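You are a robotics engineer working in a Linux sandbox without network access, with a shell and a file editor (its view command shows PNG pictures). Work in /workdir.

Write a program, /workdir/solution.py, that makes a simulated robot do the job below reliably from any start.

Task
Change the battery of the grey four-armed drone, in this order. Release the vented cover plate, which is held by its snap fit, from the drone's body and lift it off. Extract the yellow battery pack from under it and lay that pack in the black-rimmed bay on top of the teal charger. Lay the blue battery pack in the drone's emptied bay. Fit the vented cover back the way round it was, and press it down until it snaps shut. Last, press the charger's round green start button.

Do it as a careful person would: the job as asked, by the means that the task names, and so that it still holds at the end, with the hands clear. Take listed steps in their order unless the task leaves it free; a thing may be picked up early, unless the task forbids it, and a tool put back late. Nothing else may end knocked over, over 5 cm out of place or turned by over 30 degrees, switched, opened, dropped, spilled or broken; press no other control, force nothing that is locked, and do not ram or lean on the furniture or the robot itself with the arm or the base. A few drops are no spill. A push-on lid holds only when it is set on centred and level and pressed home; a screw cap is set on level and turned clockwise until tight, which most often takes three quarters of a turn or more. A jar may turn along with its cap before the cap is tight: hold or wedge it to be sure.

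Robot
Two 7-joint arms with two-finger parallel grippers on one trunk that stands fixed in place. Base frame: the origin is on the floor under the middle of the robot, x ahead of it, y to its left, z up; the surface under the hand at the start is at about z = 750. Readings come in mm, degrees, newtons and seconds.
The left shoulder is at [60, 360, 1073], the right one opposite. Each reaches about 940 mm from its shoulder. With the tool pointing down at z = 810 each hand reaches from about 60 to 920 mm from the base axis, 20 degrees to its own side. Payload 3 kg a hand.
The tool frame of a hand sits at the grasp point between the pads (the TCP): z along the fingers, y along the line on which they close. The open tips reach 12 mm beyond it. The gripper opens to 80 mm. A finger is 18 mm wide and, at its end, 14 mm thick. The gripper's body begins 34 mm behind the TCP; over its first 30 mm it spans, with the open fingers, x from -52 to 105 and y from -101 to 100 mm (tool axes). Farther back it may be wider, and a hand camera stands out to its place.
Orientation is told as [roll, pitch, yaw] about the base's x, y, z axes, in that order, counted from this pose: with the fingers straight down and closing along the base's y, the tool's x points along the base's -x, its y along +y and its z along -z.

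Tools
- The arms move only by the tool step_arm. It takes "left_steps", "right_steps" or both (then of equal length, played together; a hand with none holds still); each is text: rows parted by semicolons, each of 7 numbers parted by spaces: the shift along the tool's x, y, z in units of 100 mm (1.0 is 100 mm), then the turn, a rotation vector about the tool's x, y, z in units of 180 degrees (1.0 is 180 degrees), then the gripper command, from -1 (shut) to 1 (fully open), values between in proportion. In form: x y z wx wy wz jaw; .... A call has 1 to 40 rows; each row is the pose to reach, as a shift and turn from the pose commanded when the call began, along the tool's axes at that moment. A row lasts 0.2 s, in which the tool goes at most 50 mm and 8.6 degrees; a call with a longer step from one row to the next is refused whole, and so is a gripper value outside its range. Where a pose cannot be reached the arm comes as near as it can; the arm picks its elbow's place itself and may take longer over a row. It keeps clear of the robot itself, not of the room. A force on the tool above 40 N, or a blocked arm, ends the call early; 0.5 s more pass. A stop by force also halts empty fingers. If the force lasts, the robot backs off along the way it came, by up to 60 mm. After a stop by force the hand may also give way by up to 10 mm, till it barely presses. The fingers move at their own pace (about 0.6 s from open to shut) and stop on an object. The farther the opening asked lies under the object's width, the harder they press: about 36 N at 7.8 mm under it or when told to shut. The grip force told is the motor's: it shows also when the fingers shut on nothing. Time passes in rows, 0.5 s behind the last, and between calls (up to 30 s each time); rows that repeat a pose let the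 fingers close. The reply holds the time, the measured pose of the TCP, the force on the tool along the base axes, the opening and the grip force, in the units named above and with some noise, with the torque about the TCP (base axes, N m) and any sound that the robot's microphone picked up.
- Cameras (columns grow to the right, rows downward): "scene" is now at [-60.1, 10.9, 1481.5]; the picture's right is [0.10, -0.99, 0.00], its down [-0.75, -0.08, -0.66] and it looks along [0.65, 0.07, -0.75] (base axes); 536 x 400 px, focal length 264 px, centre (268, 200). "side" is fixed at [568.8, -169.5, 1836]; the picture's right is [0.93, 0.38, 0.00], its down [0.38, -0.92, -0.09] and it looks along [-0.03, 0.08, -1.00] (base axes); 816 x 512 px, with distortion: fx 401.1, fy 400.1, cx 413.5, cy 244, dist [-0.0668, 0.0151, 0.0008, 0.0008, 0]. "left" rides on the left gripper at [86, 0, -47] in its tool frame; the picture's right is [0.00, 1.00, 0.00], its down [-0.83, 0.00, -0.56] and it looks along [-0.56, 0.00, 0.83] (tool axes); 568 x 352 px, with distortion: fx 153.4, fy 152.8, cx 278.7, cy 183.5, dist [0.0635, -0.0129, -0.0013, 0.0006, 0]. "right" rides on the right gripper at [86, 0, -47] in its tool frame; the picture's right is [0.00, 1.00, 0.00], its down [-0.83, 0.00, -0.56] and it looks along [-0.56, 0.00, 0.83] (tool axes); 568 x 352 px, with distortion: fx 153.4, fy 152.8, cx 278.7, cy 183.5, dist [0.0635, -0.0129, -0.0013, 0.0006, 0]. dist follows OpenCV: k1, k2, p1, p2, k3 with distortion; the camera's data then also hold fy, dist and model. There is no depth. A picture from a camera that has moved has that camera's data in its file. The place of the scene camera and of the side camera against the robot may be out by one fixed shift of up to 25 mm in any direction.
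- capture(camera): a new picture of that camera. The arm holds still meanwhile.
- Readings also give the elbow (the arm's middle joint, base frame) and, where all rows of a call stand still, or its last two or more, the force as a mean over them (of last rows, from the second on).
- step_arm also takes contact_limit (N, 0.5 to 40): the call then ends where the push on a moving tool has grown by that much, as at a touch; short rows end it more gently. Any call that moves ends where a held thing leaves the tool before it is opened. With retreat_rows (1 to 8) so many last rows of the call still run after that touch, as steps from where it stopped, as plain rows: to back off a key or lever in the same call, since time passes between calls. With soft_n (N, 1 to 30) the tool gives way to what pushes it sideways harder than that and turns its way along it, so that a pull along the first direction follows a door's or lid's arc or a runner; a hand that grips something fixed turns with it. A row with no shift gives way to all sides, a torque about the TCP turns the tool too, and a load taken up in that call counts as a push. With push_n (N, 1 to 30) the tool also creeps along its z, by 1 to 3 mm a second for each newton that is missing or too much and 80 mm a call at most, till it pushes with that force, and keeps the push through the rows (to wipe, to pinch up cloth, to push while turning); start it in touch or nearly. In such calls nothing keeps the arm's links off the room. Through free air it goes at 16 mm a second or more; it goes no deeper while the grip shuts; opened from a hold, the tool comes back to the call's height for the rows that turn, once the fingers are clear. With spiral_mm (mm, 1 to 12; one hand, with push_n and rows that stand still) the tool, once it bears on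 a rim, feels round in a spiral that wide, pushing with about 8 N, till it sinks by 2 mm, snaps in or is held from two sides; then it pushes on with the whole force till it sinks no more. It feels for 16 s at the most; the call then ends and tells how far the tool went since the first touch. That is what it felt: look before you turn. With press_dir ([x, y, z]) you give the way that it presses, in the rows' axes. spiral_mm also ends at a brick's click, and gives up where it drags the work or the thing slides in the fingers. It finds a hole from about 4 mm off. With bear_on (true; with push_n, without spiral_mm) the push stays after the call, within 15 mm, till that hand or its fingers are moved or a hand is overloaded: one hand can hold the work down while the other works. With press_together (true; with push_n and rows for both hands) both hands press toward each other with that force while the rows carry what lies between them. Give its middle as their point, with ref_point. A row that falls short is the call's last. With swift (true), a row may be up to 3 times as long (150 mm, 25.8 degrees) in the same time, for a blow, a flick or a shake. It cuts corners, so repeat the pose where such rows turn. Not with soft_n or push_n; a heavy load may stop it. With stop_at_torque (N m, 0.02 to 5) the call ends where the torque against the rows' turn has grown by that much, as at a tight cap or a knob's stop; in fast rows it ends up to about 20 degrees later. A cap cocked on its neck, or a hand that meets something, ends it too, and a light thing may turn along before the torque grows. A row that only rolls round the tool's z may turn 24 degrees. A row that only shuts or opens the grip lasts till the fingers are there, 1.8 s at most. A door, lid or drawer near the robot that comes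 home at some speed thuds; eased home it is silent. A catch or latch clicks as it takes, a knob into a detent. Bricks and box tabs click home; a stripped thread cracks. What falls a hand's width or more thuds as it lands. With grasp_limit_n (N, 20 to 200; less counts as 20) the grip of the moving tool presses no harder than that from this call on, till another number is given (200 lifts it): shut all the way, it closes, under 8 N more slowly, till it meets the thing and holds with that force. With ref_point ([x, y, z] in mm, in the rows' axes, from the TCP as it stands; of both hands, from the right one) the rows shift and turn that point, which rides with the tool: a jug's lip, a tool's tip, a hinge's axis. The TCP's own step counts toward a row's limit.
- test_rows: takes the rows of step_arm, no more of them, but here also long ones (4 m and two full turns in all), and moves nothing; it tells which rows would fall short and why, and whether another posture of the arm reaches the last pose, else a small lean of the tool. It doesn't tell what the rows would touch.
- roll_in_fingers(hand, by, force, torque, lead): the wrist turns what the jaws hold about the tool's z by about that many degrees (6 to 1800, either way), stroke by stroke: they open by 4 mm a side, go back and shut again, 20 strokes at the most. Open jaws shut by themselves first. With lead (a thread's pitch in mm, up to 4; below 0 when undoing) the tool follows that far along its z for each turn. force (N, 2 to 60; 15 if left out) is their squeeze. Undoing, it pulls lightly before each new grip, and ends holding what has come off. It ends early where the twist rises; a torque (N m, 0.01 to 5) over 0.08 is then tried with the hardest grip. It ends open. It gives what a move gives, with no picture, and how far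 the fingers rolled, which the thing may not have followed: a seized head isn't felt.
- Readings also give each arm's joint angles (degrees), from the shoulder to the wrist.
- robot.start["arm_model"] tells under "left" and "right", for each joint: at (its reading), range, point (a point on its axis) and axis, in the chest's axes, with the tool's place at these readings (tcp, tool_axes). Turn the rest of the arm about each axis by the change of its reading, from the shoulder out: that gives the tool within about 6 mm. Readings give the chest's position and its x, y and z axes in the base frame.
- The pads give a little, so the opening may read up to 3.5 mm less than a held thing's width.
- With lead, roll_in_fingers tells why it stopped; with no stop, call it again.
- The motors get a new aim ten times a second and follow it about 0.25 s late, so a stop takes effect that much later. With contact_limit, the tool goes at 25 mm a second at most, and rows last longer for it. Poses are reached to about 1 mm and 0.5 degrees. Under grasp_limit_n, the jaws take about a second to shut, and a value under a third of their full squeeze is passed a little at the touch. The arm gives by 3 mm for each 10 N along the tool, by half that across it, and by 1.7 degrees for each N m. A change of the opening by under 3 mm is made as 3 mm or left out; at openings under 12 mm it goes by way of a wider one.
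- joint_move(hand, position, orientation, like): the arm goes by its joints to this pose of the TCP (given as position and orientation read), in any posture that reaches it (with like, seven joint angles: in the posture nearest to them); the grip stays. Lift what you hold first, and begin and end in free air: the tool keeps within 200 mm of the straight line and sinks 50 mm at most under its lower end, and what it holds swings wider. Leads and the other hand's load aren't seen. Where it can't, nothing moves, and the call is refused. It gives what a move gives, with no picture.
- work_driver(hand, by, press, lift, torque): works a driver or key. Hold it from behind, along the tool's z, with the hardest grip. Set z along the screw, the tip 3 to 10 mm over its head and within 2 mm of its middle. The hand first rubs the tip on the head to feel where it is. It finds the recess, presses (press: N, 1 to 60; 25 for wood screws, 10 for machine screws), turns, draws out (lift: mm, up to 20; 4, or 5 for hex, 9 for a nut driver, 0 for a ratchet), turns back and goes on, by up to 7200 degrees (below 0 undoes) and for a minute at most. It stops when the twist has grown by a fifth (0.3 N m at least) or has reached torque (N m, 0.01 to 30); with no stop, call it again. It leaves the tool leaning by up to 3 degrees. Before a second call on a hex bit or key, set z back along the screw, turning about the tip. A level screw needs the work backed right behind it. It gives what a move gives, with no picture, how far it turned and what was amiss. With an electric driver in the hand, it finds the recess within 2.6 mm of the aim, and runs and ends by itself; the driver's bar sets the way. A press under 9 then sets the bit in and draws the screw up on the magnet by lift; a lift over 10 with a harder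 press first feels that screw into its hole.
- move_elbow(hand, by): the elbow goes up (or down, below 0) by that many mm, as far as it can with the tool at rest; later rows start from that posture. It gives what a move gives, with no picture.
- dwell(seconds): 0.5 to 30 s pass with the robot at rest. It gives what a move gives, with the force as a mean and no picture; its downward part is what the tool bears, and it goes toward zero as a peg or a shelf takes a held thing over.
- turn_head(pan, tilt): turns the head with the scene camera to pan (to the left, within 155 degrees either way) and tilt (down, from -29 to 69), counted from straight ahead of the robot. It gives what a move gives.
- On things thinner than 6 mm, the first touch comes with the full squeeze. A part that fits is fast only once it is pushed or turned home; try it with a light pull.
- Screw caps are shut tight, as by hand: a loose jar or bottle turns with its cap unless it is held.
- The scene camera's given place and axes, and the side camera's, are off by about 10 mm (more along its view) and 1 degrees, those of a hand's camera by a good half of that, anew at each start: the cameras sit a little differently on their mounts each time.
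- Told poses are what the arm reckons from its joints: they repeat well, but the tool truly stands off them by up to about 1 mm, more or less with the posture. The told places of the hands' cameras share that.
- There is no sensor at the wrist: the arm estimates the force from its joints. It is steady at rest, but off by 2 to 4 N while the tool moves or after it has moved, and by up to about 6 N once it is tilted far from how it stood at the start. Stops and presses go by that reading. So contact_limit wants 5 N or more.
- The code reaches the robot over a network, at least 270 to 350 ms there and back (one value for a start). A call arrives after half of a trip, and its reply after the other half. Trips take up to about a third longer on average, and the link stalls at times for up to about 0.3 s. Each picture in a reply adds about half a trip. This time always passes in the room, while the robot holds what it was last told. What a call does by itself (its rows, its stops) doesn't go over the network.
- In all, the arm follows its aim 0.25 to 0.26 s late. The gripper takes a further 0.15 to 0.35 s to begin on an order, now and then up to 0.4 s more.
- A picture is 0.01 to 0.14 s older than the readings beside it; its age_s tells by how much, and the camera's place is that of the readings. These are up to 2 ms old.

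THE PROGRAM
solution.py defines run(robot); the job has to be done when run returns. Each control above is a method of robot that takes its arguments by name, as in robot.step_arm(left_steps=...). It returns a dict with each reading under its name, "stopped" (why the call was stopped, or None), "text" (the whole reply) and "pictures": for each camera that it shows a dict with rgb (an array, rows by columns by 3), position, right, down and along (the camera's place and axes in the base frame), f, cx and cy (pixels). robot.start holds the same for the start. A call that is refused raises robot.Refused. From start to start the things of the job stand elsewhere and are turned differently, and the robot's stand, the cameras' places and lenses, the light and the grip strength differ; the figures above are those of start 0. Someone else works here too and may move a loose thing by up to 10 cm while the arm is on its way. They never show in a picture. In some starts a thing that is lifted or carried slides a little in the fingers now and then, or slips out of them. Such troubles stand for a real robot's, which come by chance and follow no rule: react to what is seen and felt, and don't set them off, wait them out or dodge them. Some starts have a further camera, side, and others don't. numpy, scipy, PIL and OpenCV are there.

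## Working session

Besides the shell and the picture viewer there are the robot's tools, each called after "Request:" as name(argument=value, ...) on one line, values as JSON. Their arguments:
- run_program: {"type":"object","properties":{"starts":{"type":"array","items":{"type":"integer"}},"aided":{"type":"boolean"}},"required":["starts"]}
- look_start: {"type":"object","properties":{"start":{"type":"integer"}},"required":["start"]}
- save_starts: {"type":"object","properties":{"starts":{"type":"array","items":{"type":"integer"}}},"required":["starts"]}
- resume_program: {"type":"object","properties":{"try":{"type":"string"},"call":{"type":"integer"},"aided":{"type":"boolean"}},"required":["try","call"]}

Start 0 reads:
t: 0.0
left_position: [525.7, 187.8, 1028.7]
left_orientation: [0.0, 0.0, 0.1]
left_force: [0.0, 0.0, 0.0]
left_wrist_torque: [0.0, 0.0, 0.0]
left_opening: 79.9
left_gripper_force: 0.0
left_joint angles: [15.3, -5.9, 4.9, 132.0, 0.6, 53.8, 19.9]
left_elbow: [105.8, 340.0, 1395.8]
right_position: [502.5, -251.6, 1053.8]
right_orientation: [0.0, -0.1, 0.0]
right_force: [0.0, 0.0, 0.0]
right_wrist_torque: [0.0, 0.0, 0.0]
right_opening: 79.9
right_gripper_force: 0.1
right_joint angles: [5.6, -14.8, 7.8, 137.5, 2.4, 57.1, 11.9]
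right_elbow: [57.0, -348.9, 1398.9]
chest position: [0.0, 0.2, 1073.0]
chest axes: [[1.0, -0.0002, 0.0], [0.0002, 1.0, 0.0], [0.0, 0.0, 1.0]]
head pan, tilt: [6.0, 48.8]
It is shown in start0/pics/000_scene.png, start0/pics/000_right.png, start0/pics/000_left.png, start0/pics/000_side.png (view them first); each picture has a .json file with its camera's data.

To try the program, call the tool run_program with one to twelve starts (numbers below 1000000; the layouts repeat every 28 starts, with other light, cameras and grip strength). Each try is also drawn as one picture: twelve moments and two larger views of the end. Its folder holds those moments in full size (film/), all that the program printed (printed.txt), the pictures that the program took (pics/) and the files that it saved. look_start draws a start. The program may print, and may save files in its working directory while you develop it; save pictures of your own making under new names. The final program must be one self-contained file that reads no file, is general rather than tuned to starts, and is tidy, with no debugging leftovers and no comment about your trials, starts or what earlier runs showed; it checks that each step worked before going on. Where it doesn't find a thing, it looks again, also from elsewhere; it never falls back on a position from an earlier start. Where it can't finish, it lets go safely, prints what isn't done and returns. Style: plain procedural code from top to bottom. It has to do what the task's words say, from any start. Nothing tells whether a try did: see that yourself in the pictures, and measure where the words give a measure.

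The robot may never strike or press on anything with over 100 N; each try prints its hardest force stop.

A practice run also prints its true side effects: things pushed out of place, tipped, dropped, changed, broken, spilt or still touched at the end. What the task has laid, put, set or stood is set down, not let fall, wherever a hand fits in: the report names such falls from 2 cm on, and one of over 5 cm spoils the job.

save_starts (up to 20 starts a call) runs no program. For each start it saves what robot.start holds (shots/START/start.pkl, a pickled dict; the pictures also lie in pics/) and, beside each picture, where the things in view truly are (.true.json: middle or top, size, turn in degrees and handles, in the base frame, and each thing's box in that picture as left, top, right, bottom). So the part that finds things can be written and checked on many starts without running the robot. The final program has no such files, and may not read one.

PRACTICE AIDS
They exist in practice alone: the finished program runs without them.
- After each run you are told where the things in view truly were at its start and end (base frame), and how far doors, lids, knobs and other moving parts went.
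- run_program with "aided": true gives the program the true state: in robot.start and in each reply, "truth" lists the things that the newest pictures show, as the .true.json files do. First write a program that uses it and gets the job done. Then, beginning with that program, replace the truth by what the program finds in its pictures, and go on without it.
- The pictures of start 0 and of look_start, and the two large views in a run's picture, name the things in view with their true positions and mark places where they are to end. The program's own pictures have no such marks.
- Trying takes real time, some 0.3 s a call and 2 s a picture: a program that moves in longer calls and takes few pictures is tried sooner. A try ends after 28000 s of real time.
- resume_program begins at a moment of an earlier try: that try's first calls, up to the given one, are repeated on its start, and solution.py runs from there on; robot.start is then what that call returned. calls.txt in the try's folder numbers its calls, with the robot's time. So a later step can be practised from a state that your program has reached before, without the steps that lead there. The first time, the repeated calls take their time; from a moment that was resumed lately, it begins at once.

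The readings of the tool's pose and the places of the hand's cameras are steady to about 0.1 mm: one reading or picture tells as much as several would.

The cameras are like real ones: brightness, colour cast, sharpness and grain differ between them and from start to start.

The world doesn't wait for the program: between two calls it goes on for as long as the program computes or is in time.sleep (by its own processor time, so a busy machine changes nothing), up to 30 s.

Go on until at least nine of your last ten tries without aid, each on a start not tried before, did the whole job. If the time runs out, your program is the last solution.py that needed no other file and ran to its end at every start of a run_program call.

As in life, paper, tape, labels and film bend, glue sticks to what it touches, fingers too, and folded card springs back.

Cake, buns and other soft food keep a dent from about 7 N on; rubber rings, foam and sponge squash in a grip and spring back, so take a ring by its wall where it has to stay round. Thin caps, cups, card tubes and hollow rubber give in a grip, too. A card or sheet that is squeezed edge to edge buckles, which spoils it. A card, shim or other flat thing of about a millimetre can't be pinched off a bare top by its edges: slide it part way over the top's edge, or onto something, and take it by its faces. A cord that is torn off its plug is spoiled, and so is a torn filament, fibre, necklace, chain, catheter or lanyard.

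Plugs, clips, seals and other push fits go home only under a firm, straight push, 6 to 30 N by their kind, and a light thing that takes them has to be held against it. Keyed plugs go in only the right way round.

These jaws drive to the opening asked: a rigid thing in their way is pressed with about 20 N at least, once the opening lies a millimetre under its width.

```bash
cd /workdir; ls -laR . | head -50; cat start0/pics/*.json; nproc; python3 --version; python3 -c "import cv2, scipy, numpy; print(cv2.__version__, scipy.__version__, numpy.__version__)"
```

```text
.:
total 16
drwxr-xr-x  4 agent agent 4096 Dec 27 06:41 .
drwxr-xr-x 22 root  root  4096 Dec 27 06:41 ..
drwxr-xr-x  2 agent agent 4096 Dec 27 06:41 pics
drwxr-xr-x  3 agent agent 4096 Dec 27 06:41 start0

./pics:
total 8
drwxr-xr-x 2 agent agent 4096 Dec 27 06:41 .
drwxr-xr-x 4 agent agent 4096 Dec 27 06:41 ..

./start0:
total 12
drwxr-xr-x 3 agent agent 4096 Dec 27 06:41 .
drwxr-xr-x 4 agent agent 4096 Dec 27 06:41 ..
drwxr-xr-x 2 agent agent 4096 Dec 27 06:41 pics

./start0/pics:
total 1532
drwxr-xr-x 2 agent agent   4096 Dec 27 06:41 .
drwxr-xr-x 3 agent agent   4096 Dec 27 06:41 ..
-rw-r--r-- 1 agent agent    270 Jan  1  1970 000_left.json
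-rw-r--r-- 1 agent agent 284427 Jan  1  1970 000_left.png
-rw-r--r-- 1 agent agent    273 Jan  1  1970 000_right.json
-rw-r--r-- 1 agent agent 269854 Jan  1  1970 000_right.png
-rw-r--r-- 1 agent agent    193 Jan  1  1970 000_scene.json
-rw-r--r-- 1 agent agent 375811 Jan  1  1970 000_scene.png
-rw-r--r-- 1 agent agent    273 Jan  1  1970 000_side.json
-rw-r--r-- 1 agent agent 606652 Jan  1  1970 000_side.png
{"position": [439.6, 187.9, 1076.6], "right": [-0.0019, 1.0, 0.001], "down": [0.8268, 0.001, 0.5624], "along": [0.5624, 0.0018, -0.8268], "f": 153.4, "cx": 278.7, "cy": 183.5, "fy": 152.8, "dist": [0.0635, -0.0129, -0.0013, 0.0006, 0], "model": "radial", "age_s": 0.118}{"position": [416.9, -252.3, 1101.3], "right": [0.0006, 1.0, 0.0018], "down": [0.8259, -0.0015, 0.5638], "along": [0.5638, 0.0012, -0.8259], "f": 153.4, "cx": 278.7, "cy": 183.5, "fy": 152.8, "dist": [0.0635, -0.0129, -0.0013, 0.0006, 0], "model": "radial", "age_s": 0.122}{"position": [-60.1, 10.9, 1481.5], "right": [0.1042, -0.9946, 0.0], "down": [-0.7489, -0.0785, -0.658], "along": [0.6545, 0.0686, -0.753], "f": 264.1, "cx": 268.0, "cy": 200.0, "age_s": 0.103}{"position": [568.8, -169.5, 1836.0], "right": [0.9254, 0.379, 0.0], "down": [0.3775, -0.9218, -0.0885], "along": [-0.0335, 0.0819, -0.9961], "f": 401.1, "cx": 413.5, "cy": 244.0, "fy": 400.1, "dist": [-0.0668, 0.0151, 0.0008, 0.0008, 0], "model": "radial", "age_s": 0.126}2
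Python 3.13.15
4.12.0 1.16.1 2.3.5
```

View /workdir/start0/pics/000_scene.png

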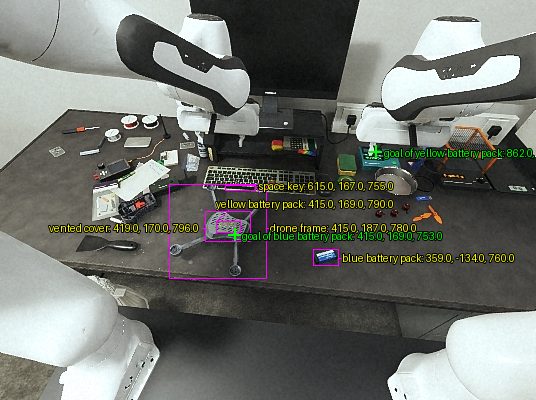

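View /workdir/start0/pics/000_right.png

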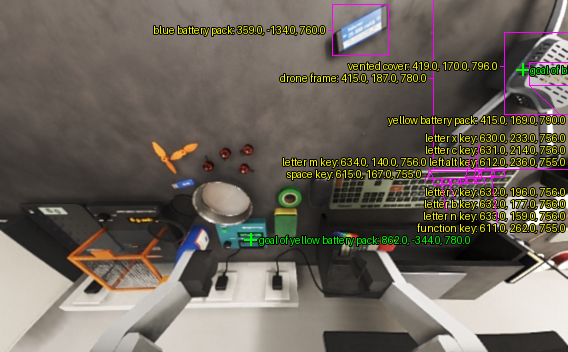

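View /workdir/start0/pics/000_left.png

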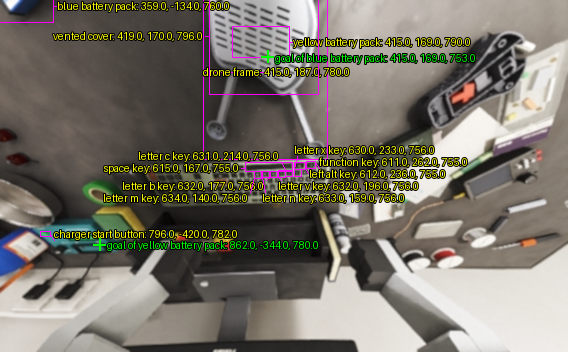

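View /workdir/start0/pics/000_side.png

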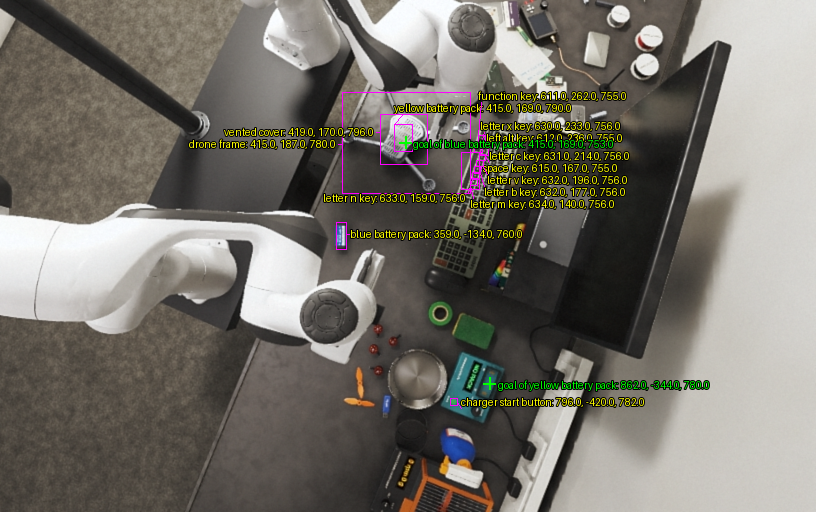

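Request:
save_starts(starts=[0,1,2,3,4,5,6,7,8,9,10,11,12,13])

```text
shots/0: start.pkl, pics/000_scene.true.json, pics/000_right.true.json, pics/000_left.true.json, pics/000_side.true.json
shots/1: start.pkl, pics/000_scene.true.json, pics/000_right.true.json, pics/000_left.true.json, pics/000_side.true.json
shots/2: start.pkl, pics/000_scene.true.json, pics/000_right.true.json, pics/000_left.true.json, pics/000_side.true.json
shots/3: start.pkl, pics/000_scene.true.json, pics/000_right.true.json, pics/000_left.true.json, pics/000_side.true.json
shots/4: start.pkl, pics/000_scene.true.json, pics/000_right.true.json, pics/000_left.true.json, pics/000_side.true.json
shots/5: start.pkl, pics/000_scene.true.json, pics/000_right.true.json, pics/000_left.true.json, pics/000_side.true.json
shots/6: start.pkl, pics/000_scene.true.json, pics/000_right.true.json, pics/000_left.true.json, pics/000_side.true.json
shots/7: start.pkl, pics/000_scene.true.json, pics/000_right.true.json, pics/000_left.true.json, pics/000_side.true.json
shots/8: start.pkl, pics/000_scene.true.json, pics/000_right.true.json, pics/000_left.true.json, pics/000_side.true.json
shots/9: start.pkl, pics/000_scene.true.json, pics/000_right.true.json, pics/000_left.true.json, pics/000_side.true.json
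shots/10: start.pkl, pics/000_scene.true.json, pics/000_right.true.json, pics/000_left.true.json, pics/000_side.true.json
shots/11: start.pkl, pics/000_scene.true.json, pics/000_right.true.json, pics/000_left.true.json, pics/000_side.true.json
shots/12: start.pkl, pics/000_scene.true.json, pics/000_right.true.json, pics/000_left.true.json, pics/000_side.true.json
shots/13: start.pkl, pics/000_scene.true.json, pics/000_right.true.json, pics/000_left.true.json, pics/000_side.true.json
```

Request:
save_starts(starts=[14,15,16,17,18,19,20,21,22,23,24,25,26,27])

```text
shots/14: start.pkl, pics/000_scene.true.json, pics/000_right.true.json, pics/000_left.true.json, pics/000_side.true.json
shots/15: start.pkl, pics/000_scene.true.json, pics/000_right.true.json, pics/000_left.true.json, pics/000_side.true.json
shots/16: start.pkl, pics/000_scene.true.json, pics/000_right.true.json, pics/000_left.true.json, pics/000_side.true.json
shots/17: start.pkl, pics/000_scene.true.json, pics/000_right.true.json, pics/000_left.true.json, pics/000_side.true.json
shots/18: start.pkl, pics/000_scene.true.json, pics/000_right.true.json, pics/000_left.true.json, pics/000_side.true.json
shots/19: start.pkl, pics/000_scene.true.json, pics/000_right.true.json, pics/000_left.true.json, pics/000_side.true.json
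shots/20: start.pkl, pics/000_scene.true.json, pics/000_right.true.json, pics/000_left.true.json, pics/000_side.true.json
shots/21: start.pkl, pics/000_scene.true.json, pics/000_right.true.json, pics/000_left.true.json, pics/000_side.true.json
shots/22: start.pkl, pics/000_scene.true.json, pics/000_right.true.json, pics/000_left.true.json, pics/000_side.true.json
shots/23: start.pkl, pics/000_scene.true.json, pics/000_right.true.json, pics/000_left.true.json, pics/000_side.true.json
shots/24: start.pkl, pics/000_scene.true.json, pics/000_right.true.json, pics/000_left.true.json, pics/000_side.true.json
shots/25: start.pkl, pics/000_scene.true.json, pics/000_right.true.json, pics/000_left.true.json, pics/000_side.true.json
shots/26: start.pkl, pics/000_scene.true.json, pics/000_right.true.json, pics/000_left.true.json, pics/000_side.true.json
shots/27: start.pkl, pics/000_scene.true.json, pics/000_right.true.json, pics/000_left.true.json, pics/000_side.true.json
```

```bash
cd /workdir; ls shots/0 shots/0/pics; cat shots/0/pics/000_side.true.json; echo; cat shots/0/pics/000_scene.true.json; python3 -c "
import pickle
d=pickle.load(open('shots/0/start.pkl','rb'))
for k,v in d.items():
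    if k=='pictures':
        for c,p in v.items(): print(c,{a:(b if a!='rgb' else b.shape) for a,b in p.items()})
    else: print(k,repr(v))
"
```

```text
shots/0:
pics
start.pkl

shots/0/pics:
000_left.json
000_left.png
000_left.true.json
000_right.json
000_right.png
000_right.true.json
000_scene.json
000_scene.png
000_scene.true.json
000_side.json
000_side.png
000_side.true.json
{"time_s": 0.0, "things": [{"name": "drone frame", "centre": [415.0, 187.0, 780.0], "size": [247.0, 311.0, 61.0], "yaw": -90.0, "tilt": 0, "foot_top_z": [750.0, 811.0], "box": [342, 92, 470, 193]}, {"name": "yellow battery pack", "centre": [415.0, 169.0, 790.0], "size": [70.0, 26.0, 20.0], "yaw": -90.0, "tilt": 0, "foot_top_z": [780.0, 800.0], "box": [394, 124, 412, 151]}, {"name": "charger bay", "top": [862.0, -344.0, 780.0], "size": [74.0, 30.0], "yaw": -90.0}, {"name": "blue battery pack", "centre": [359.0, -134.0, 760.0], "size": [70.0, 26.0, 20.0], "yaw": 113.0, "tilt": 0, "foot_top_z": [750.0, 770.0], "box": [336, 222, 346, 249]}, {"name": "drone battery bay", "top": [415.0, 169.0, 753.0], "size": [74.0, 30.0], "yaw": -102.0}, {"name": "charger start button", "centre": [796.0, -420.0, 782.0], "handles": [[796.0, -420.0, 785.0]], "moves": "slides", "axis": [0.0, 0.0, -1.0], "now": -0.0, "shut_open": [0.0, 2.0], "box": [450, 398, 457, 405]}, {"name": "vented cover", "centre": [419.0, 170.0, 796.0], "size": [133.0, 103.0, 17.0], "yaw": -90.0, "tilt": 0, "foot_top_z": [787.0, 804.0], "box": [380, 114, 427, 164]}, {"name": "space key", "centre": [615.0, 167.0, 755.0], "handles": [[615.0, 167.0, 756.0]], "moves": "slides", "axis": [0.05, 0.0, -1.0], "now": -0.0, "shut_open": [0.0, 1.0], "box": [461, 152, 479, 189]}, {"name": "left alt key", "centre": [612.0, 236.0, 755.0], "handles": [[612.0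, 236.0, 756.0]], "moves": "slides", "axis": [0.05, 0.0, -1.0], "now": -0.0, "shut_open": [0.0, 1.0], "box": [474, 143, 482, 152]}, {"name": "letter v key", "centre": [632.0, 196.0, 756.0], "handles": [[632.0, 196.0, 757.0]], "moves": "slides", "axis": [0.05, 0.0, -1.0], "now": -0.0, "shut_open": [0.0, 1.0], "box": [476, 160, 483, 166]}, {"name": "letter b key", "centre": [632.0, 177.0, 756.0], "handles": [[632.0, 177.0, 757.0]], "moves": "slides", "axis": [0.05, 0.0, -1.0], "now": -0.0, "shut_open": [0.0, 1.0], "box": [474, 166, 480, 173]}, {"name": "letter c key", "centre": [631.0, 214.0, 756.0], "handles": [[631.0, 214.0, 757.0]], "moves": "slides", "axis": [0.05, 0.0, -1.0], "now": -0.0, "shut_open": [0.0, 1.0], "box": [479, 154, 485, 160]}, {"name": "letter n key", "centre": [633.0, 159.0, 756.0], "handles": [[633.0, 159.0, 757.0]], "moves": "slides", "axis": [0.05, 0.0, -1.0], "now": -0.0, "shut_open": [0.0, 1.0], "box": [472, 172, 479, 179]}, {"name": "letter x key", "centre": [630.0, 233.0, 756.0], "handles": [[630.0, 233.0, 757.0]], "moves": "slides", "axis": [0.05, 0.0, -1.0], "now": -0.0, "shut_open": [0.0, 1.0], "box": [480, 148, 488, 155]}, {"name": "function key", "centre": [611.0, 262.0, 755.0], "handles": [[611.0, 262.0, 756.0]], "moves": "slides", "axis": [0.05, 0.0, -1.0], "now": -0.0, "shut_open": [0.0, 1.0], "box": [478, 135, 485, 143]}, {"name": "letter m key", "centre": [634.0, 140.0, 756.0], "handles": [[634.0, 140.0, 757.0]], "moves": "slides", "axis": [0.05, 0.0, -1.0], "now": -0.0, "shut_open": [0.0, 1.0], "box": [470, 178, 477, 185]}]}
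{"time_s": 0.0, "things": [{"name": "drone frame", "centre": [415.0, 187.0, 780.0], "size": [247.0, 311.0, 61.0], "yaw": -90.0, "tilt": 0, "foot_top_z": [750.0, 811.0], "box": [169, 184, 266, 278]}, {"name": "yellow battery pack", "centre": [415.0, 169.0, 790.0], "size": [70.0, 26.0, 20.0], "yaw": -90.0, "tilt": 0, "foot_top_z": [780.0, 800.0], "box": [216, 221, 240, 232]}, {"name": "charger bay", "top": [862.0, -344.0, 780.0], "size": [74.0, 30.0], "yaw": -90.0}, {"name": "blue battery pack", "centre": [359.0, -134.0, 760.0], "size": [70.0, 26.0, 20.0], "yaw": 113.0, "tilt": 0, "foot_top_z": [750.0, 770.0], "box": [313, 249, 338, 265]}, {"name": "drone battery bay", "top": [415.0, 169.0, 753.0], "size": [74.0, 30.0], "yaw": -102.0}, {"name": "charger start button", "centre": [796.0, -420.0, 782.0], "handles": [[796.0, -420.0, 785.0]], "moves": "slides", "axis": [0.0, 0.0, -1.0], "now": -0.0, "shut_open": [0.0, 2.0]}, {"name": "vented cover", "centre": [419.0, 170.0, 796.0], "size": [133.0, 103.0, 17.0], "yaw": -90.0, "tilt": 0, "foot_top_z": [787.0, 804.0], "box": [205, 211, 250, 241]}, {"name": "space key", "centre": [615.0, 167.0, 755.0], "handles": [[615.0, 167.0, 756.0]], "moves": "slides", "axis": [0.05, 0.0, -1.0], "now": -0.0, "shut_open": [0.0, 1.0], "box": [225, 185, 255, 190]}, {"name": "left alt key", "centre": [612.0, 236.0, 755.0], "handles": [[612.0, 236.0, 756.0]], "moves": "slides", "axis": [0.05, 0.0, -1.0], "now": -0.0, "shut_open": [0.0, 1.0]}, {"name": "letter v key", "centre": [632.0, 196.0, 756.0], "handles": [[632.0, 196.0, 757.0]], "moves": "slides", "axis": [0.05, 0.0, -1.0], "now": -0.0, "shut_open": [0.0, 1.0]}, {"name": "letter b key", "centre": [632.0, 177.0, 756.0], "handles": [[632.0, 177.0, 757.0]], "moves": "slides", "axis": [0.05, 0.0,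 -1.0], "now": -0.0, "shut_open": [0.0, 1.0]}, {"name": "letter c key", "centre": [631.0, 214.0, 756.0], "handles": [[631.0, 214.0, 757.0]], "moves": "slides", "axis": [0.05, 0.0, -1.0], "now": -0.0, "shut_open": [0.0, 1.0]}, {"name": "letter n key", "centre": [633.0, 159.0, 756.0], "handles": [[633.0, 159.0, 757.0]], "moves": "slides", "axis": [0.05, 0.0, -1.0], "now": -0.0, "shut_open": [0.0, 1.0]}, {"name": "letter x key", "centre": [630.0, 233.0, 756.0], "handles": [[630.0, 233.0, 757.0]], "moves": "slides", "axis": [0.05, 0.0, -1.0], "now": -0.0, "shut_open": [0.0, 1.0]}, {"name": "function key", "centre": [611.0, 262.0, 755.0], "handles": [[611.0, 262.0, 756.0]], "moves": "slides", "axis": [0.05, 0.0, -1.0], "now": -0.0, "shut_open": [0.0, 1.0]}, {"name": "letter m key", "centre": [634.0, 140.0, 756.0], "handles": [[634.0, 140.0, 757.0]], "moves": "slides", "axis": [0.05, 0.0, -1.0], "now": -0.0, "shut_open": [0.0, 1.0]}]}stopped None
text 't: 0.0\nleft_position: [525.7, 187.8, 1028.7]\nleft_orientation: [0.0, 0.0, 0.1]\nleft_force: [0.0, 0.0, 0.0]\nleft_wrist_torque: [0.0, 0.0, 0.0]\nleft_opening: 79.9\nleft_gripper_force: 0.0\nleft_joint angles: [15.3, -5.9, 4.9, 132.0, 0.6, 53.8, 19.9]\nleft_elbow: [105.8, 340.0, 1395.8]\nright_position: [502.5, -251.6, 1053.8]\nright_orientation: [0.0, -0.1, 0.0]\nright_force: [0.0, 0.0, 0.0]\nright_wrist_torque: [0.0, 0.0, 0.0]\nright_opening: 79.9\nright_gripper_force: 0.1\nright_joint angles: [5.6, -14.8, 7.8, 137.5, 2.4, 57.1, 11.9]\nright_elbow: [57.0, -348.9, 1398.9]\nchest position: [0.0, 0.2, 1073.0]\nchest axes: [[1.0, -0.0002, 0.0], [0.0002, 1.0, 0.0], [0.0, 0.0, 1.0]]\nhead pan, tilt: [6.0, 48.8]'
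t 0.0
left_position [525.7, 187.8, 1028.7]
left_orientation [0.0, 0.0, 0.1]
left_force [0.0, 0.0, 0.0]
left_wrist_torque [0.0, 0.0, 0.0]
left_opening 79.9
left_gripper_force 0.0
left_joint angles [15.3, -5.9, 4.9, 132.0, 0.6, 53.8, 19.9]
left_elbow [105.8, 340.0, 1395.8]
right_position [502.5, -251.6, 1053.8]
right_orientation [0.0, -0.1, 0.0]
right_force [0.0, 0.0, 0.0]
right_wrist_torque [0.0, 0.0, 0.0]
right_opening 79.9
right_gripper_force 0.1
right_joint angles [5.6, -14.8, 7.8, 137.5, 2.4, 57.1, 11.9]
right_elbow [57.0, -348.9, 1398.9]
chest position [0.0, 0.2, 1073.0]
chest axes [[1.0, -0.0002, 0.0], [0.0002, 1.0, 0.0], [0.0, 0.0, 1.0]]
head pan, tilt [6.0, 48.8]
scene {'position': array([ -60.1,   10.9, 1481.5]), 'right': array([ 0.1042, -0.9946,  0.    ]), 'down': array([-0.7489, -0.0785, -0.658 ]), 'along': array([ 0.6545,  0.0686, -0.753 ]), 'f': 264.1, 'cx': 268.0, 'cy': 200.0, 'age_s': 0.103, 'rgb': (400, 536, 3)}
right {'position': array([ 416.9, -252.3, 1101.3]), 'right': array([6.0e-04, 1.0e+00, 1.8e-03]), 'down': array([ 0.8259, -0.0015,  0.5638]), 'along': array([ 0.5638,  0.0012, -0.8259]), 'f': 153.4, 'cx': 278.7, 'cy': 183.5, 'fy': 152.8, 'dist': array([ 0.0635, -0.0129, -0.0013,  0.0006,  0.    ]), 'model': 'radial', 'age_s': 0.122, 'rgb': (352, 568, 3)}
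left {'position': array([ 439.6,  187.9, 1076.6]), 'right': array([-0.0019,  1.    ,  0.001 ]), 'down': array([0.8268, 0.001 , 0.5624]), 'along': array([ 0.5624,  0.0018, -0.8268]), 'f': 153.4, 'cx': 278.7, 'cy': 183.5, 'fy': 152.8, 'dist': array([ 0.0635, -0.0129, -0.0013,  0.0006,  0.    ]), 'model': 'radial', 'age_s': 0.118, 'rgb': (352, 568, 3)}
side {'position': array([ 568.8, -169.5, 1836. ]), 'right': array([0.9254, 0.379 , 0.    ]), 'down': array([ 0.3775, -0.9218, -0.0885]), 'along': array([-0.0335,  0.0819, -0.9961]), 'f': 401.1, 'cx': 413.5, 'cy': 244.0, 'fy': 400.1, 'dist': array([-0.0668,  0.0151,  0.0008,  0.0008,  0.    ]), 'model': 'radial', 'age_s': 0.126, 'rgb': (512, 816, 3)}
arm_model {'left': {'at': [15.31, -5.88, 4.9, 132.02, 0.63, 53.84, 19.95], 'range': [[-164.0, 164.0], [-99.0, 99.0], [-164.0, 164.0], [6.0, 174.0], [-164.0, 164.0], [-33.0, 179.0], [-209.0, 119.0]], 'point': [[60.0, 360.0, 0.0], [60.0, 360.0, 0.0], [28.8, 368.5, 314.3], [105.8, 340.2, 322.8], [443.0, 217.7, 162.8], [443.0, 217.7, 162.8], [525.7, 187.9, 55.8]], 'axis': [[0.0, 0.0, -1.0], [0.264, 0.9645, 0.0], [0.0987, -0.027, -0.9947], [0.345, 0.9386, 0.0087], [-0.7596, 0.2737, 0.5901], [0.3388, 0.9408, -0.0002], [0.0001, 0.0002, 1.0]], 'slides': [False, False, False, False, False, False, False], 'tcp': [525.7, 187.9, -44.2], 'tool_axes': [[-1.0, -0.0025, 0.0001], [-0.0025, 1.0, -0.0002], [-0.0001, -0.0002, -1.0]]}, 'right': {'at': [5.64, -14.77, 7.83, 137.47, 2.38, 57.1, 11.9], 'range': [[-164.0, 164.0], [-99.0, 99.0], [-164.0, 164.0], [6.0, 174.0], [-164.0, 164.0], [-33.0, 179.0], [-209.0, 119.0]], 'point': [[60.0, -360.0, 0.0], [60.0, -360.0, 0.0], [-20.2, -367.9, 305.6], [57.4, -349.0, 326.4], [416.2, -269.7, 187.6], [416.2, -269.7, 187.6], [502.4, -251.5, 80.7]], 'axis': [[0.0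, 0.0, 1.0], [-0.0983, 0.9952, 0.0], [-0.2536, -0.0251, 0.967], [-0.2284, 0.973, -0.0347], [0.8223, 0.1737, -0.5419], [-0.2065, 0.9784, 0.0002], [0.0014, 0.0005, -1.0]], 'slides': [False, False, False, False, False, False, False], 'tcp': [502.5, -251.4, -19.3], 'tool_axes': [[-1.0, -0.0002, -0.0014], [-0.0003, 1.0, 0.0005], [0.0014, 0.0005, -1.0]]}}
```

```bash
cd /workdir; mkdir -p dev; cat > dev/tab.py <<'E'
import json,glob,pickle
for s in range(28):
    T={}
    for f in glob.glob(f'shots/{s}/pics/*.true.json'):
        for t in json.load(open(f))['things']: T[t['name']]=t
    d=pickle.load(open(f'shots/{s}/start.pkl','rb'))
    print(s,list(d['pictures']),d['left_position'],d['right_position'],d['head pan, tilt'],d['chest position'])
    for n in ['drone frame','vented cover','yellow battery pack','drone battery bay','blue battery pack','charger bay','charger start button']:
        t=T.get(n)
        if t: print('    ',n,t.get('centre',t.get('top')),t.get('size'),t.get('yaw'))
    print('    ',[n for n in T if 'key' not in n][7:])
E
python3 dev/tab.py
```

```text
0 ['scene', 'right', 'left', 'side'] [525.7, 187.8, 1028.7] [502.5, -251.6, 1053.8] [6.0, 48.8] [0.0, 0.2, 1073.0]
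     drone frame [415.0, 187.0, 780.0] [247.0, 311.0, 61.0] -90.0
     vented cover [419.0, 170.0, 796.0] [133.0, 103.0, 17.0] -90.0
     yellow battery pack [415.0, 169.0, 790.0] [70.0, 26.0, 20.0] -90.0
     drone battery bay [415.0, 169.0, 753.0] [74.0, 30.0] -102.0
     blue battery pack [359.0, -134.0, 760.0] [70.0, 26.0, 20.0] 113.0
     charger bay [862.0, -344.0, 780.0] [74.0, 30.0] -90.0
     charger start button [796.0, -420.0, 782.0] None None
     []
1 ['scene', 'right', 'left', 'side'] [525.2, 193.9, 987.4] [448.6, -331.4, 1050.0] [-2.4, 59.5] [0.2, 0.0, 1072.9]
     drone frame [415.0, 187.0, 780.0] [247.0, 311.0, 61.0] -90.0
     vented cover [419.0, 171.0, 796.0] [133.0, 103.0, 17.0] -90.0
     yellow battery pack [415.0, 169.0, 790.0] [70.0, 26.0, 20.0] -90.0
     drone battery bay [415.0, 169.0, 753.0] [74.0, 30.0] -102.0
     blue battery pack [413.0, -232.0, 760.0] [70.0, 26.0, 20.0] -125.0
     charger bay [862.0, -344.0, 780.0] [74.0, 30.0] -90.0
     charger start button [796.0, -420.0, 782.0] None None
     []
2 ['scene', 'right', 'left', 'side'] [507.8, 75.1, 1003.3] [602.5, -348.1, 1033.8] [7.2, 47.7] [0.0, -0.0, 1073.1]
     drone frame [365.0, 137.0, 780.0] [247.0, 311.0, 61.0] -90.0
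     vented cover [369.0, 121.0, 796.0] [133.0, 103.0, 17.0] -90.0
     yellow battery pack [365.0, 119.0, 790.0] [70.0, 26.0, 20.0] -90.0
     drone battery bay [365.0, 119.0, 753.0] [74.0, 30.0] -102.0
     blue battery pack [435.0, -47.0, 760.0] [70.0, 26.0, 20.0] -41.0
     charger bay [812.0, -394.0, 780.0] [74.0, 30.0] -90.0
     charger start button [746.0, -470.0, 782.0] None None
     []
3 ['scene', 'right', 'left', 'side'] [523.8, 118.5, 998.6] [480.0, -310.4, 1054.5] [10.9, 51.4] [-0.0, -0.1, 1073.0]
     drone frame [365.0, 187.0, 780.0] [247.0, 311.0, 61.0] -90.0
     yellow battery pack [365.0, 169.0, 790.0] [70.0, 26.0, 20.0] -90.0
     drone battery bay [365.0, 169.0, 753.0] [74.0, 30.0] -102.0
     blue battery pack [232.0, -300.0, 760.0] [70.0, 26.0, 20.0] 2.0
     charger bay [812.0, -344.0, 780.0] [74.0, 30.0] -90.0
     charger start button [746.0, -420.0, 782.0] None None
     []
4 ['scene', 'right', 'left', 'side'] [556.2, 156.5, 987.1] [480.8, -330.1, 1075.7] [-2.3, 50.4] [0.2, 0.1, 1073.0]
     drone frame [415.0, 137.0, 780.0] [247.0, 311.0, 61.0] -90.0
     vented cover [419.0, 120.0, 796.0] [133.0, 103.0, 17.0] -90.0
     yellow battery pack [415.0, 119.0, 790.0] [70.0, 26.0, 20.0] -90.0
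     drone battery bay [415.0, 119.0, 753.0] [74.0, 30.0] -102.0
     blue battery pack [286.0, -154.0, 760.0] [70.0, 26.0, 20.0] 27.0
     charger bay [862.0, -394.0, 780.0] [74.0, 30.0] -90.0
     charger start button [796.0, -470.0, 782.0] None None
     []
5 ['scene', 'right', 'left', 'side'] [479.0, 75.6, 1017.6] [459.5, -292.2, 1063.6] [3.7, 54.9] [-0.1, -0.1, 1073.0]
     drone frame [365.0, 187.0, 780.0] [247.0, 311.0, 61.0] -90.0
     vented cover [369.0, 170.0, 796.0] [133.0, 103.0, 17.0] -90.0
     yellow battery pack [365.0, 169.0, 790.0] [70.0, 26.0, 20.0] -90.0
     drone battery bay [365.0, 169.0, 753.0] [74.0, 30.0] -102.0
     blue battery pack [437.0, -207.0, 760.0] [70.0, 26.0, 20.0] 23.0
     charger bay [812.0, -344.0, 780.0] [74.0, 30.0] -90.0
     charger start button [746.0, -420.0, 782.0] None None
     []
6 ['scene', 'right', 'left', 'side'] [561.0, 119.5, 1057.5] [475.6, -287.3, 1086.0] [-2.3, 55.9] [0.0, 0.1, 1073.1]
     drone frame [365.0, 187.0, 780.0] [247.0, 311.0, 61.0] -90.0
     yellow battery pack [365.0, 169.0, 790.0] [70.0, 26.0, 20.0] -90.0
     drone battery bay [365.0, 169.0, 753.0] [74.0, 30.0] -102.0
     blue battery pack [235.0, -135.0, 760.0] [70.0, 26.0, 20.0] -147.0
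     charger bay [812.0, -344.0, 780.0] [74.0, 30.0] -90.0
     charger start button [746.0, -420.0, 782.0] None None
     ['computer power button']
7 ['scene', 'right', 'left', 'side'] [535.3, 168.3, 1036.2] [541.6, -302.7, 1014.7] [1.7, 49.7] [-0.0, 0.1, 1073.1]
     drone frame [365.0, 187.0, 780.0] [247.0, 311.0, 61.0] -90.0
     yellow battery pack [365.0, 169.0, 790.0] [70.0, 26.0, 20.0] -90.0
     drone battery bay [365.0, 169.0, 753.0] [74.0, 30.0] -102.0
     blue battery pack [251.0, -72.0, 760.0] [70.0, 26.0, 20.0] 21.0
     charger bay [812.0, -344.0, 780.0] [74.0, 30.0] -90.0
     charger start button [746.0, -420.0, 782.0] None None
     ['insulating tape']
8 ['scene', 'right', 'left', 'side'] [512.2, 235.2, 1077.1] [464.3, -247.2, 1084.9] [7.9, 47.0] [0.2, 0.1, 1073.2]
     drone frame [415.0, 237.0, 780.0] [247.0, 311.0, 61.0] -90.0
     vented cover [419.0, 221.0, 796.0] [133.0, 103.0, 17.0] -90.0
     yellow battery pack [415.0, 219.0, 790.0] [70.0, 26.0, 20.0] -90.0
     drone battery bay [415.0, 219.0, 753.0] [74.0, 30.0] -102.0
     blue battery pack [465.0, -42.0, 760.0] [70.0, 26.0, 20.0] -176.0
     charger bay [862.0, -294.0, 780.0] [74.0, 30.0] -90.0
     charger start button [796.0, -370.0, 782.0] None None
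     ['brushless motor']
9 ['scene', 'right', 'left', 'side'] [626.6, 160.7, 1049.0] [480.7, -314.0, 1047.2] [1.2, 49.8] [-0.1, -0.1, 1073.1]
     drone frame [365.0, 187.0, 780.0] [247.0, 311.0, 61.0] -90.0
     yellow battery pack [365.0, 169.0, 790.0] [70.0, 26.0, 20.0] -90.0
     drone battery bay [365.0, 169.0, 753.0] [74.0, 30.0] -102.0
     blue battery pack [466.0, -80.0, 760.0] [70.0, 26.0, 20.0] 8.0
     charger bay [812.0, -344.0, 780.0] [74.0, 30.0] -90.0
     charger start button [746.0, -420.0, 782.0] None None
     ['computer power button', 'earbud case lid', 'lid', 'brushless motor']
10 ['scene', 'right', 'left', 'side'] [629.7, 204.1, 1002.3] [480.0, -326.9, 1018.9] [-13.0, 49.3] [-0.1, -0.1, 1073.1]
     drone frame [365.0, 187.0, 780.0] [247.0, 311.0, 61.0] -90.0
     yellow battery pack [365.0, 169.0, 790.0] [70.0, 26.0, 20.0] -90.0
     blue battery pack [473.0, -262.0, 760.0] [70.0, 26.0, 20.0] 144.0
     charger bay [812.0, -344.0, 780.0] [74.0, 30.0] -90.0
     charger start button [746.0, -420.0, 782.0] None None
     []
11 ['scene', 'right', 'left', 'side'] [621.9, 126.9, 1012.3] [548.5, -322.8, 1012.2] [1.8, 57.3] [0.1, 0.0, 1073.0]
     drone frame [365.0, 187.0, 780.0] [247.0, 311.0, 61.0] -90.0
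     yellow battery pack [365.0, 169.0, 790.0] [70.0, 26.0, 20.0] -90.0
     blue battery pack [344.0, -240.0, 760.0] [70.0, 26.0, 20.0] -40.0
     charger bay [812.0, -344.0, 780.0] [74.0, 30.0] -90.0
     charger start button [746.0, -420.0, 782.0] None None
     ['earbud case lid', 'earbud case', 'brushless motor']
12 ['scene', 'right', 'left', 'side'] [683.7, 134.5, 1049.3] [489.8, -222.4, 1095.3] [0.9, 52.8] [-0.0, -0.0, 1072.9]
     drone frame [415.0, 187.0, 780.0] [247.0, 311.0, 61.0] -90.0
     yellow battery pack [415.0, 169.0, 790.0] [70.0, 26.0, 20.0] -90.0
     drone battery bay [415.0, 169.0, 753.0] [74.0, 30.0] -102.0
     blue battery pack [522.0, -146.0, 760.0] [70.0, 26.0, 20.0] -108.0
     charger bay [862.0, -344.0, 780.0] [74.0, 30.0] -90.0
     charger start button [796.0, -420.0, 782.0] None None
     ['computer power button', 'earbud case lid', 'earbud case', 'monitor riser']
13 ['scene', 'right', 'left', 'side'] [478.6, 76.5, 999.5] [450.8, -286.0, 1043.9] [-1.4, 51.1] [0.1, -0.1, 1073.0]
     drone frame [365.0, 137.0, 780.0] [247.0, 311.0, 61.0] -90.0
     vented cover [369.0, 121.0, 796.0] [133.0, 103.0, 17.0] -90.0
     yellow battery pack [365.0, 119.0, 790.0] [70.0, 26.0, 20.0] -90.0
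     drone battery bay [365.0, 119.0, 753.0] [74.0, 30.0] -102.0
     blue battery pack [368.0, -227.0, 760.0] [70.0, 26.0, 20.0] 112.0
     charger bay [812.0, -394.0, 780.0] [74.0, 30.0] -90.0
     charger start button [746.0, -470.0, 782.0] None None
     []
14 ['scene', 'right', 'left', 'side'] [666.8, 125.0, 1042.0] [451.8, -283.5, 1040.4] [-8.8, 43.5] [0.1, -0.1, 1073.0]
     drone frame [415.0, 137.0, 780.0] [247.0, 311.0, 61.0] -90.0
     yellow battery pack [415.0, 119.0, 790.0] [70.0, 26.0, 20.0] -90.0
     drone battery bay [415.0, 119.0, 753.0] [74.0, 30.0] -102.0
     blue battery pack [408.0, -334.0, 760.0] [70.0, 26.0, 20.0] -150.0
     charger bay [862.0, -394.0, 780.0] [74.0, 30.0] -90.0
     charger start button [796.0, -470.0, 782.0] None None
     ['computer power button', 'lid']
15 ['scene', 'right', 'left', 'side'] [635.2, 129.3, 988.6] [587.8, -372.8, 1039.8] [-3.7, 61.1] [0.1, -0.2, 1073.0]
     drone frame [365.0, 187.0, 780.0] [247.0, 311.0, 61.0] -90.0
     yellow battery pack [365.0, 169.0, 790.0] [70.0, 26.0, 20.0] -90.0
     blue battery pack [353.0, -269.0, 760.0] [70.0, 26.0, 20.0] 89.0
     charger bay [812.0, -344.0, 780.0] [74.0, 30.0] -90.0
     charger start button [746.0, -420.0, 782.0] None None
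     ['earbud case']
16 ['scene', 'right', 'left', 'side'] [592.1, 239.4, 1068.1] [498.3, -267.6, 1071.1] [-3.2, 52.5] [-0.0, 0.1, 1073.1]
     drone frame [415.0, 187.0, 780.0] [247.0, 311.0, 61.0] -90.0
     yellow battery pack [415.0, 169.0, 790.0] [70.0, 26.0, 20.0] -90.0
     drone battery bay [415.0, 169.0, 753.0] [74.0, 30.0] -102.0
     blue battery pack [386.0, 17.0, 760.0] [70.0, 26.0, 20.0] -43.0
     charger bay [862.0, -344.0, 780.0] [74.0, 30.0] -90.0
     charger start button [796.0, -420.0, 782.0] None None
     []
17 ['scene', 'right', 'left', 'side'] [512.4, 82.7, 1020.3] [504.2, -261.8, 1086.0] [11.3, 45.6] [0.2, 0.1, 1073.0]
     drone frame [365.0, 187.0, 780.0] [247.0, 311.0, 61.0] -90.0
     yellow battery pack [365.0, 169.0, 790.0] [70.0, 26.0, 20.0] -90.0
     drone battery bay [365.0, 169.0, 753.0] [74.0, 30.0] -102.0
     blue battery pack [293.0, -195.0, 760.0] [70.0, 26.0, 20.0] -27.0
     charger bay [812.0, -344.0, 780.0] [74.0, 30.0] -90.0
     charger start button [746.0, -420.0, 782.0] None None
     []
18 ['scene', 'right', 'left', 'side'] [491.7, 153.9, 1034.6] [572.3, -378.2, 1085.8] [11.3, 53.2] [-0.0, -0.0, 1073.1]
     drone frame [365.0, 187.0, 780.0] [247.0, 311.0, 61.0] -90.0
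     vented cover [369.0, 170.0, 796.0] [133.0, 103.0, 17.0] -90.0
     yellow battery pack [365.0, 169.0, 790.0] [70.0, 26.0, 20.0] -90.0
     drone battery bay [365.0, 169.0, 753.0] [74.0, 30.0] -102.0
     blue battery pack [300.0, -201.0, 760.0] [70.0, 26.0, 20.0] -48.0
     charger bay [812.0, -344.0, 780.0] [74.0, 30.0] -90.0
     charger start button [746.0, -420.0, 782.0] None None
     ['alcohol spray trigger']
19 ['scene', 'right', 'left', 'side'] [519.4, 26.4, 1078.2] [476.3, -373.0, 1093.4] [-4.7, 46.9] [-0.1, -0.1, 1073.1]
     drone frame [365.0, 137.0, 780.0] [247.0, 311.0, 61.0] -90.0
     yellow battery pack [365.0, 119.0, 790.0] [70.0, 26.0, 20.0] -90.0
     drone battery bay [365.0, 119.0, 753.0] [74.0, 30.0] -102.0
     blue battery pack [419.0, -343.0, 760.0] [70.0, 26.0, 20.0] -172.0
     charger bay [812.0, -394.0, 780.0] [74.0, 30.0] -90.0
     charger start button [746.0, -470.0, 782.0] None None
     ['computer power button']
20 ['scene', 'right', 'left', 'side'] [478.5, 80.7, 999.2] [486.7, -320.1, 1043.0] [-0.4, 47.2] [0.2, 0.1, 1072.8]
     drone frame [365.0, 137.0, 780.0] [247.0, 311.0, 61.0] -90.0
     vented cover [369.0, 120.0, 796.0] [133.0, 103.0, 17.0] -90.0
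     yellow battery pack [365.0, 119.0, 790.0] [70.0, 26.0, 20.0] -90.0
     drone battery bay [365.0, 119.0, 753.0] [74.0, 30.0] -102.0
     blue battery pack [367.0, -95.0, 760.0] [70.0, 26.0, 20.0] 122.0
     charger bay [812.0, -394.0, 780.0] [74.0, 30.0] -90.0
     charger start button [746.0, -470.0, 782.0] None None
     []
21 ['scene', 'right', 'left', 'side'] [496.5, 131.1, 1054.3] [558.9, -388.0, 1024.8] [5.8, 48.7] [0.1, -0.1, 1073.2]
     drone frame [365.0, 187.0, 780.0] [247.0, 311.0, 61.0] -90.0
     vented cover [369.0, 170.0, 796.0] [133.0, 103.0, 17.0] -90.0
     yellow battery pack [365.0, 169.0, 790.0] [70.0, 26.0, 20.0] -90.0
     drone battery bay [365.0, 169.0, 753.0] [74.0, 30.0] -102.0
     blue battery pack [342.0, -260.0, 760.0] [70.0, 26.0, 20.0] -178.0
     charger bay [812.0, -344.0, 780.0] [74.0, 30.0] -90.0
     charger start button [746.0, -420.0, 782.0] None None
     ['brushless motor', 'steel parts dish', 'orange propeller', 'vented cover', 'pen pot', 'usb stick']
22 ['scene', 'right', 'left', 'side'] [480.2, 71.1, 987.9] [586.4, -369.6, 1000.4] [6.3, 51.7] [0.1, 0.1, 1072.9]
     drone frame [415.0, 187.0, 780.0] [247.0, 311.0, 61.0] -90.0
     vented cover [419.0, 171.0, 796.0] [133.0, 103.0, 17.0] -90.0
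     yellow battery pack [415.0, 169.0, 790.0] [70.0, 26.0, 20.0] -90.0
     drone battery bay [415.0, 169.0, 753.0] [74.0, 30.0] -102.0
     blue battery pack [394.0, -300.0, 760.0] [70.0, 26.0, 20.0] -46.0
     charger bay [862.0, -344.0, 780.0] [74.0, 30.0] -90.0
     charger start button [796.0, -420.0, 782.0] None None
     ['brushless motor', 'steel parts dish', 'orange propeller', 'alcohol spray trigger']
23 ['scene', 'right', 'left', 'side'] [519.5, 34.9, 986.9] [484.9, -389.9, 1047.4] [-3.4, 44.2] [-0.2, -0.0, 1072.9]
     drone frame [415.0, 137.0, 780.0] [247.0, 311.0, 61.0] -90.0
     vented cover [419.0, 121.0, 796.0] [133.0, 103.0, 17.0] -90.0
     yellow battery pack [415.0, 119.0, 790.0] [70.0, 26.0, 20.0] -90.0
     drone battery bay [415.0, 119.0, 753.0] [74.0, 30.0] -102.0
     blue battery pack [354.0, -370.0, 760.0] [70.0, 26.0, 20.0] 125.0
     charger bay [862.0, -394.0, 780.0] [74.0, 30.0] -90.0
     charger start button [796.0, -470.0, 782.0] None None
     []
24 ['scene', 'right', 'left', 'side'] [509.7, 171.4, 1090.3] [553.7, -336.7, 1050.4] [3.2, 51.9] [0.2, -0.1, 1073.1]
     drone frame [365.0, 187.0, 780.0] [247.0, 311.0, 61.0] -90.0
     vented cover [369.0, 170.0, 796.0] [133.0, 103.0, 17.0] -90.0
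     yellow battery pack [365.0, 169.0, 790.0] [70.0, 26.0, 20.0] -90.0
     drone battery bay [365.0, 169.0, 753.0] [74.0, 30.0] -102.0
     blue battery pack [408.0, -126.0, 760.0] [70.0, 26.0, 20.0] -99.0
     charger bay [812.0, -344.0, 780.0] [74.0, 30.0] -90.0
     charger start button [746.0, -420.0, 782.0] None None
     ['alcohol spray trigger', 'steel parts dish', 'insulating tape', 'vented cover', 'orange propeller']
25 ['scene', 'right', 'left', 'side'] [574.5, 111.7, 1038.7] [564.9, -284.4, 1061.0] [1.5, 58.8] [-0.0, 0.1, 1072.8]
     drone frame [365.0, 187.0, 780.0] [247.0, 311.0, 61.0] -90.0
     yellow battery pack [365.0, 169.0, 790.0] [70.0, 26.0, 20.0] -90.0
     blue battery pack [446.0, -208.0, 760.0] [70.0, 26.0, 20.0] -126.0
     charger bay [812.0, -344.0, 780.0] [74.0, 30.0] -90.0
     charger start button [746.0, -420.0, 782.0] None None
     []
26 ['scene', 'right', 'left', 'side'] [622.4, 212.1, 1063.5] [535.5, -260.8, 1070.3] [-0.2, 51.1] [0.1, -0.1, 1073.0]
     drone frame [415.0, 187.0, 780.0] [247.0, 311.0, 61.0] -90.0
     yellow battery pack [415.0, 169.0, 790.0] [70.0, 26.0, 20.0] -90.0
     drone battery bay [415.0, 169.0, 753.0] [74.0, 30.0] -102.0
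     blue battery pack [381.0, -210.0, 760.0] [70.0, 26.0, 20.0] 68.0
     charger bay [862.0, -344.0, 780.0] [74.0, 30.0] -90.0
     charger start button [796.0, -420.0, 782.0] None None
     ['desktop computer']
27 ['scene', 'right', 'left', 'side'] [597.1, 158.0, 1029.6] [517.6, -321.1, 1088.9] [2.0, 47.1] [-0.1, 0.0, 1072.9]
     drone frame [365.0, 187.0, 780.0] [247.0, 311.0, 61.0] -90.0
     yellow battery pack [365.0, 169.0, 790.0] [70.0, 26.0, 20.0] -90.0
     drone battery bay [365.0, 169.0, 753.0] [74.0, 30.0] -102.0
     blue battery pack [450.0, -182.0, 760.0] [70.0, 26.0, 20.0] 70.0
     charger bay [812.0, -344.0, 780.0] [74.0, 30.0] -90.0
     charger start button [746.0, -420.0, 782.0] None None
     ['computer power button']
```

```bash
cd /workdir; cat > dev/crop.py <<'E'
import sys,cv2
# crop.py in out x0 y0 x1 y1 scale
a=sys.argv
im=cv2.imread(a[1])
if len(a)>4:
    x0,y0,x1,y1=map(int,a[3:7]); s=float(a[7]); im=im[y0:y1,x0:x1]
else: s=float(a[3])
cv2.imwrite(a[2],cv2.resize(im,None,fx=s,fy=s,interpolation=cv2.INTER_CUBIC))
E
mkdir -p v
python3 dev/crop.py shots/0/pics/000_left.png v/a.png 2.5
python3 dev/crop.py shots/0/pics/000_side.png v/b.png 320 60 560 460 3
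python3 dev/crop.py shots/0/pics/000_scene.png v/c.png 40 100 500 320 3
python3 dev/crop.py shots/22/pics/000_left.png v/d.png 2.5

```

```text
(no output)
```

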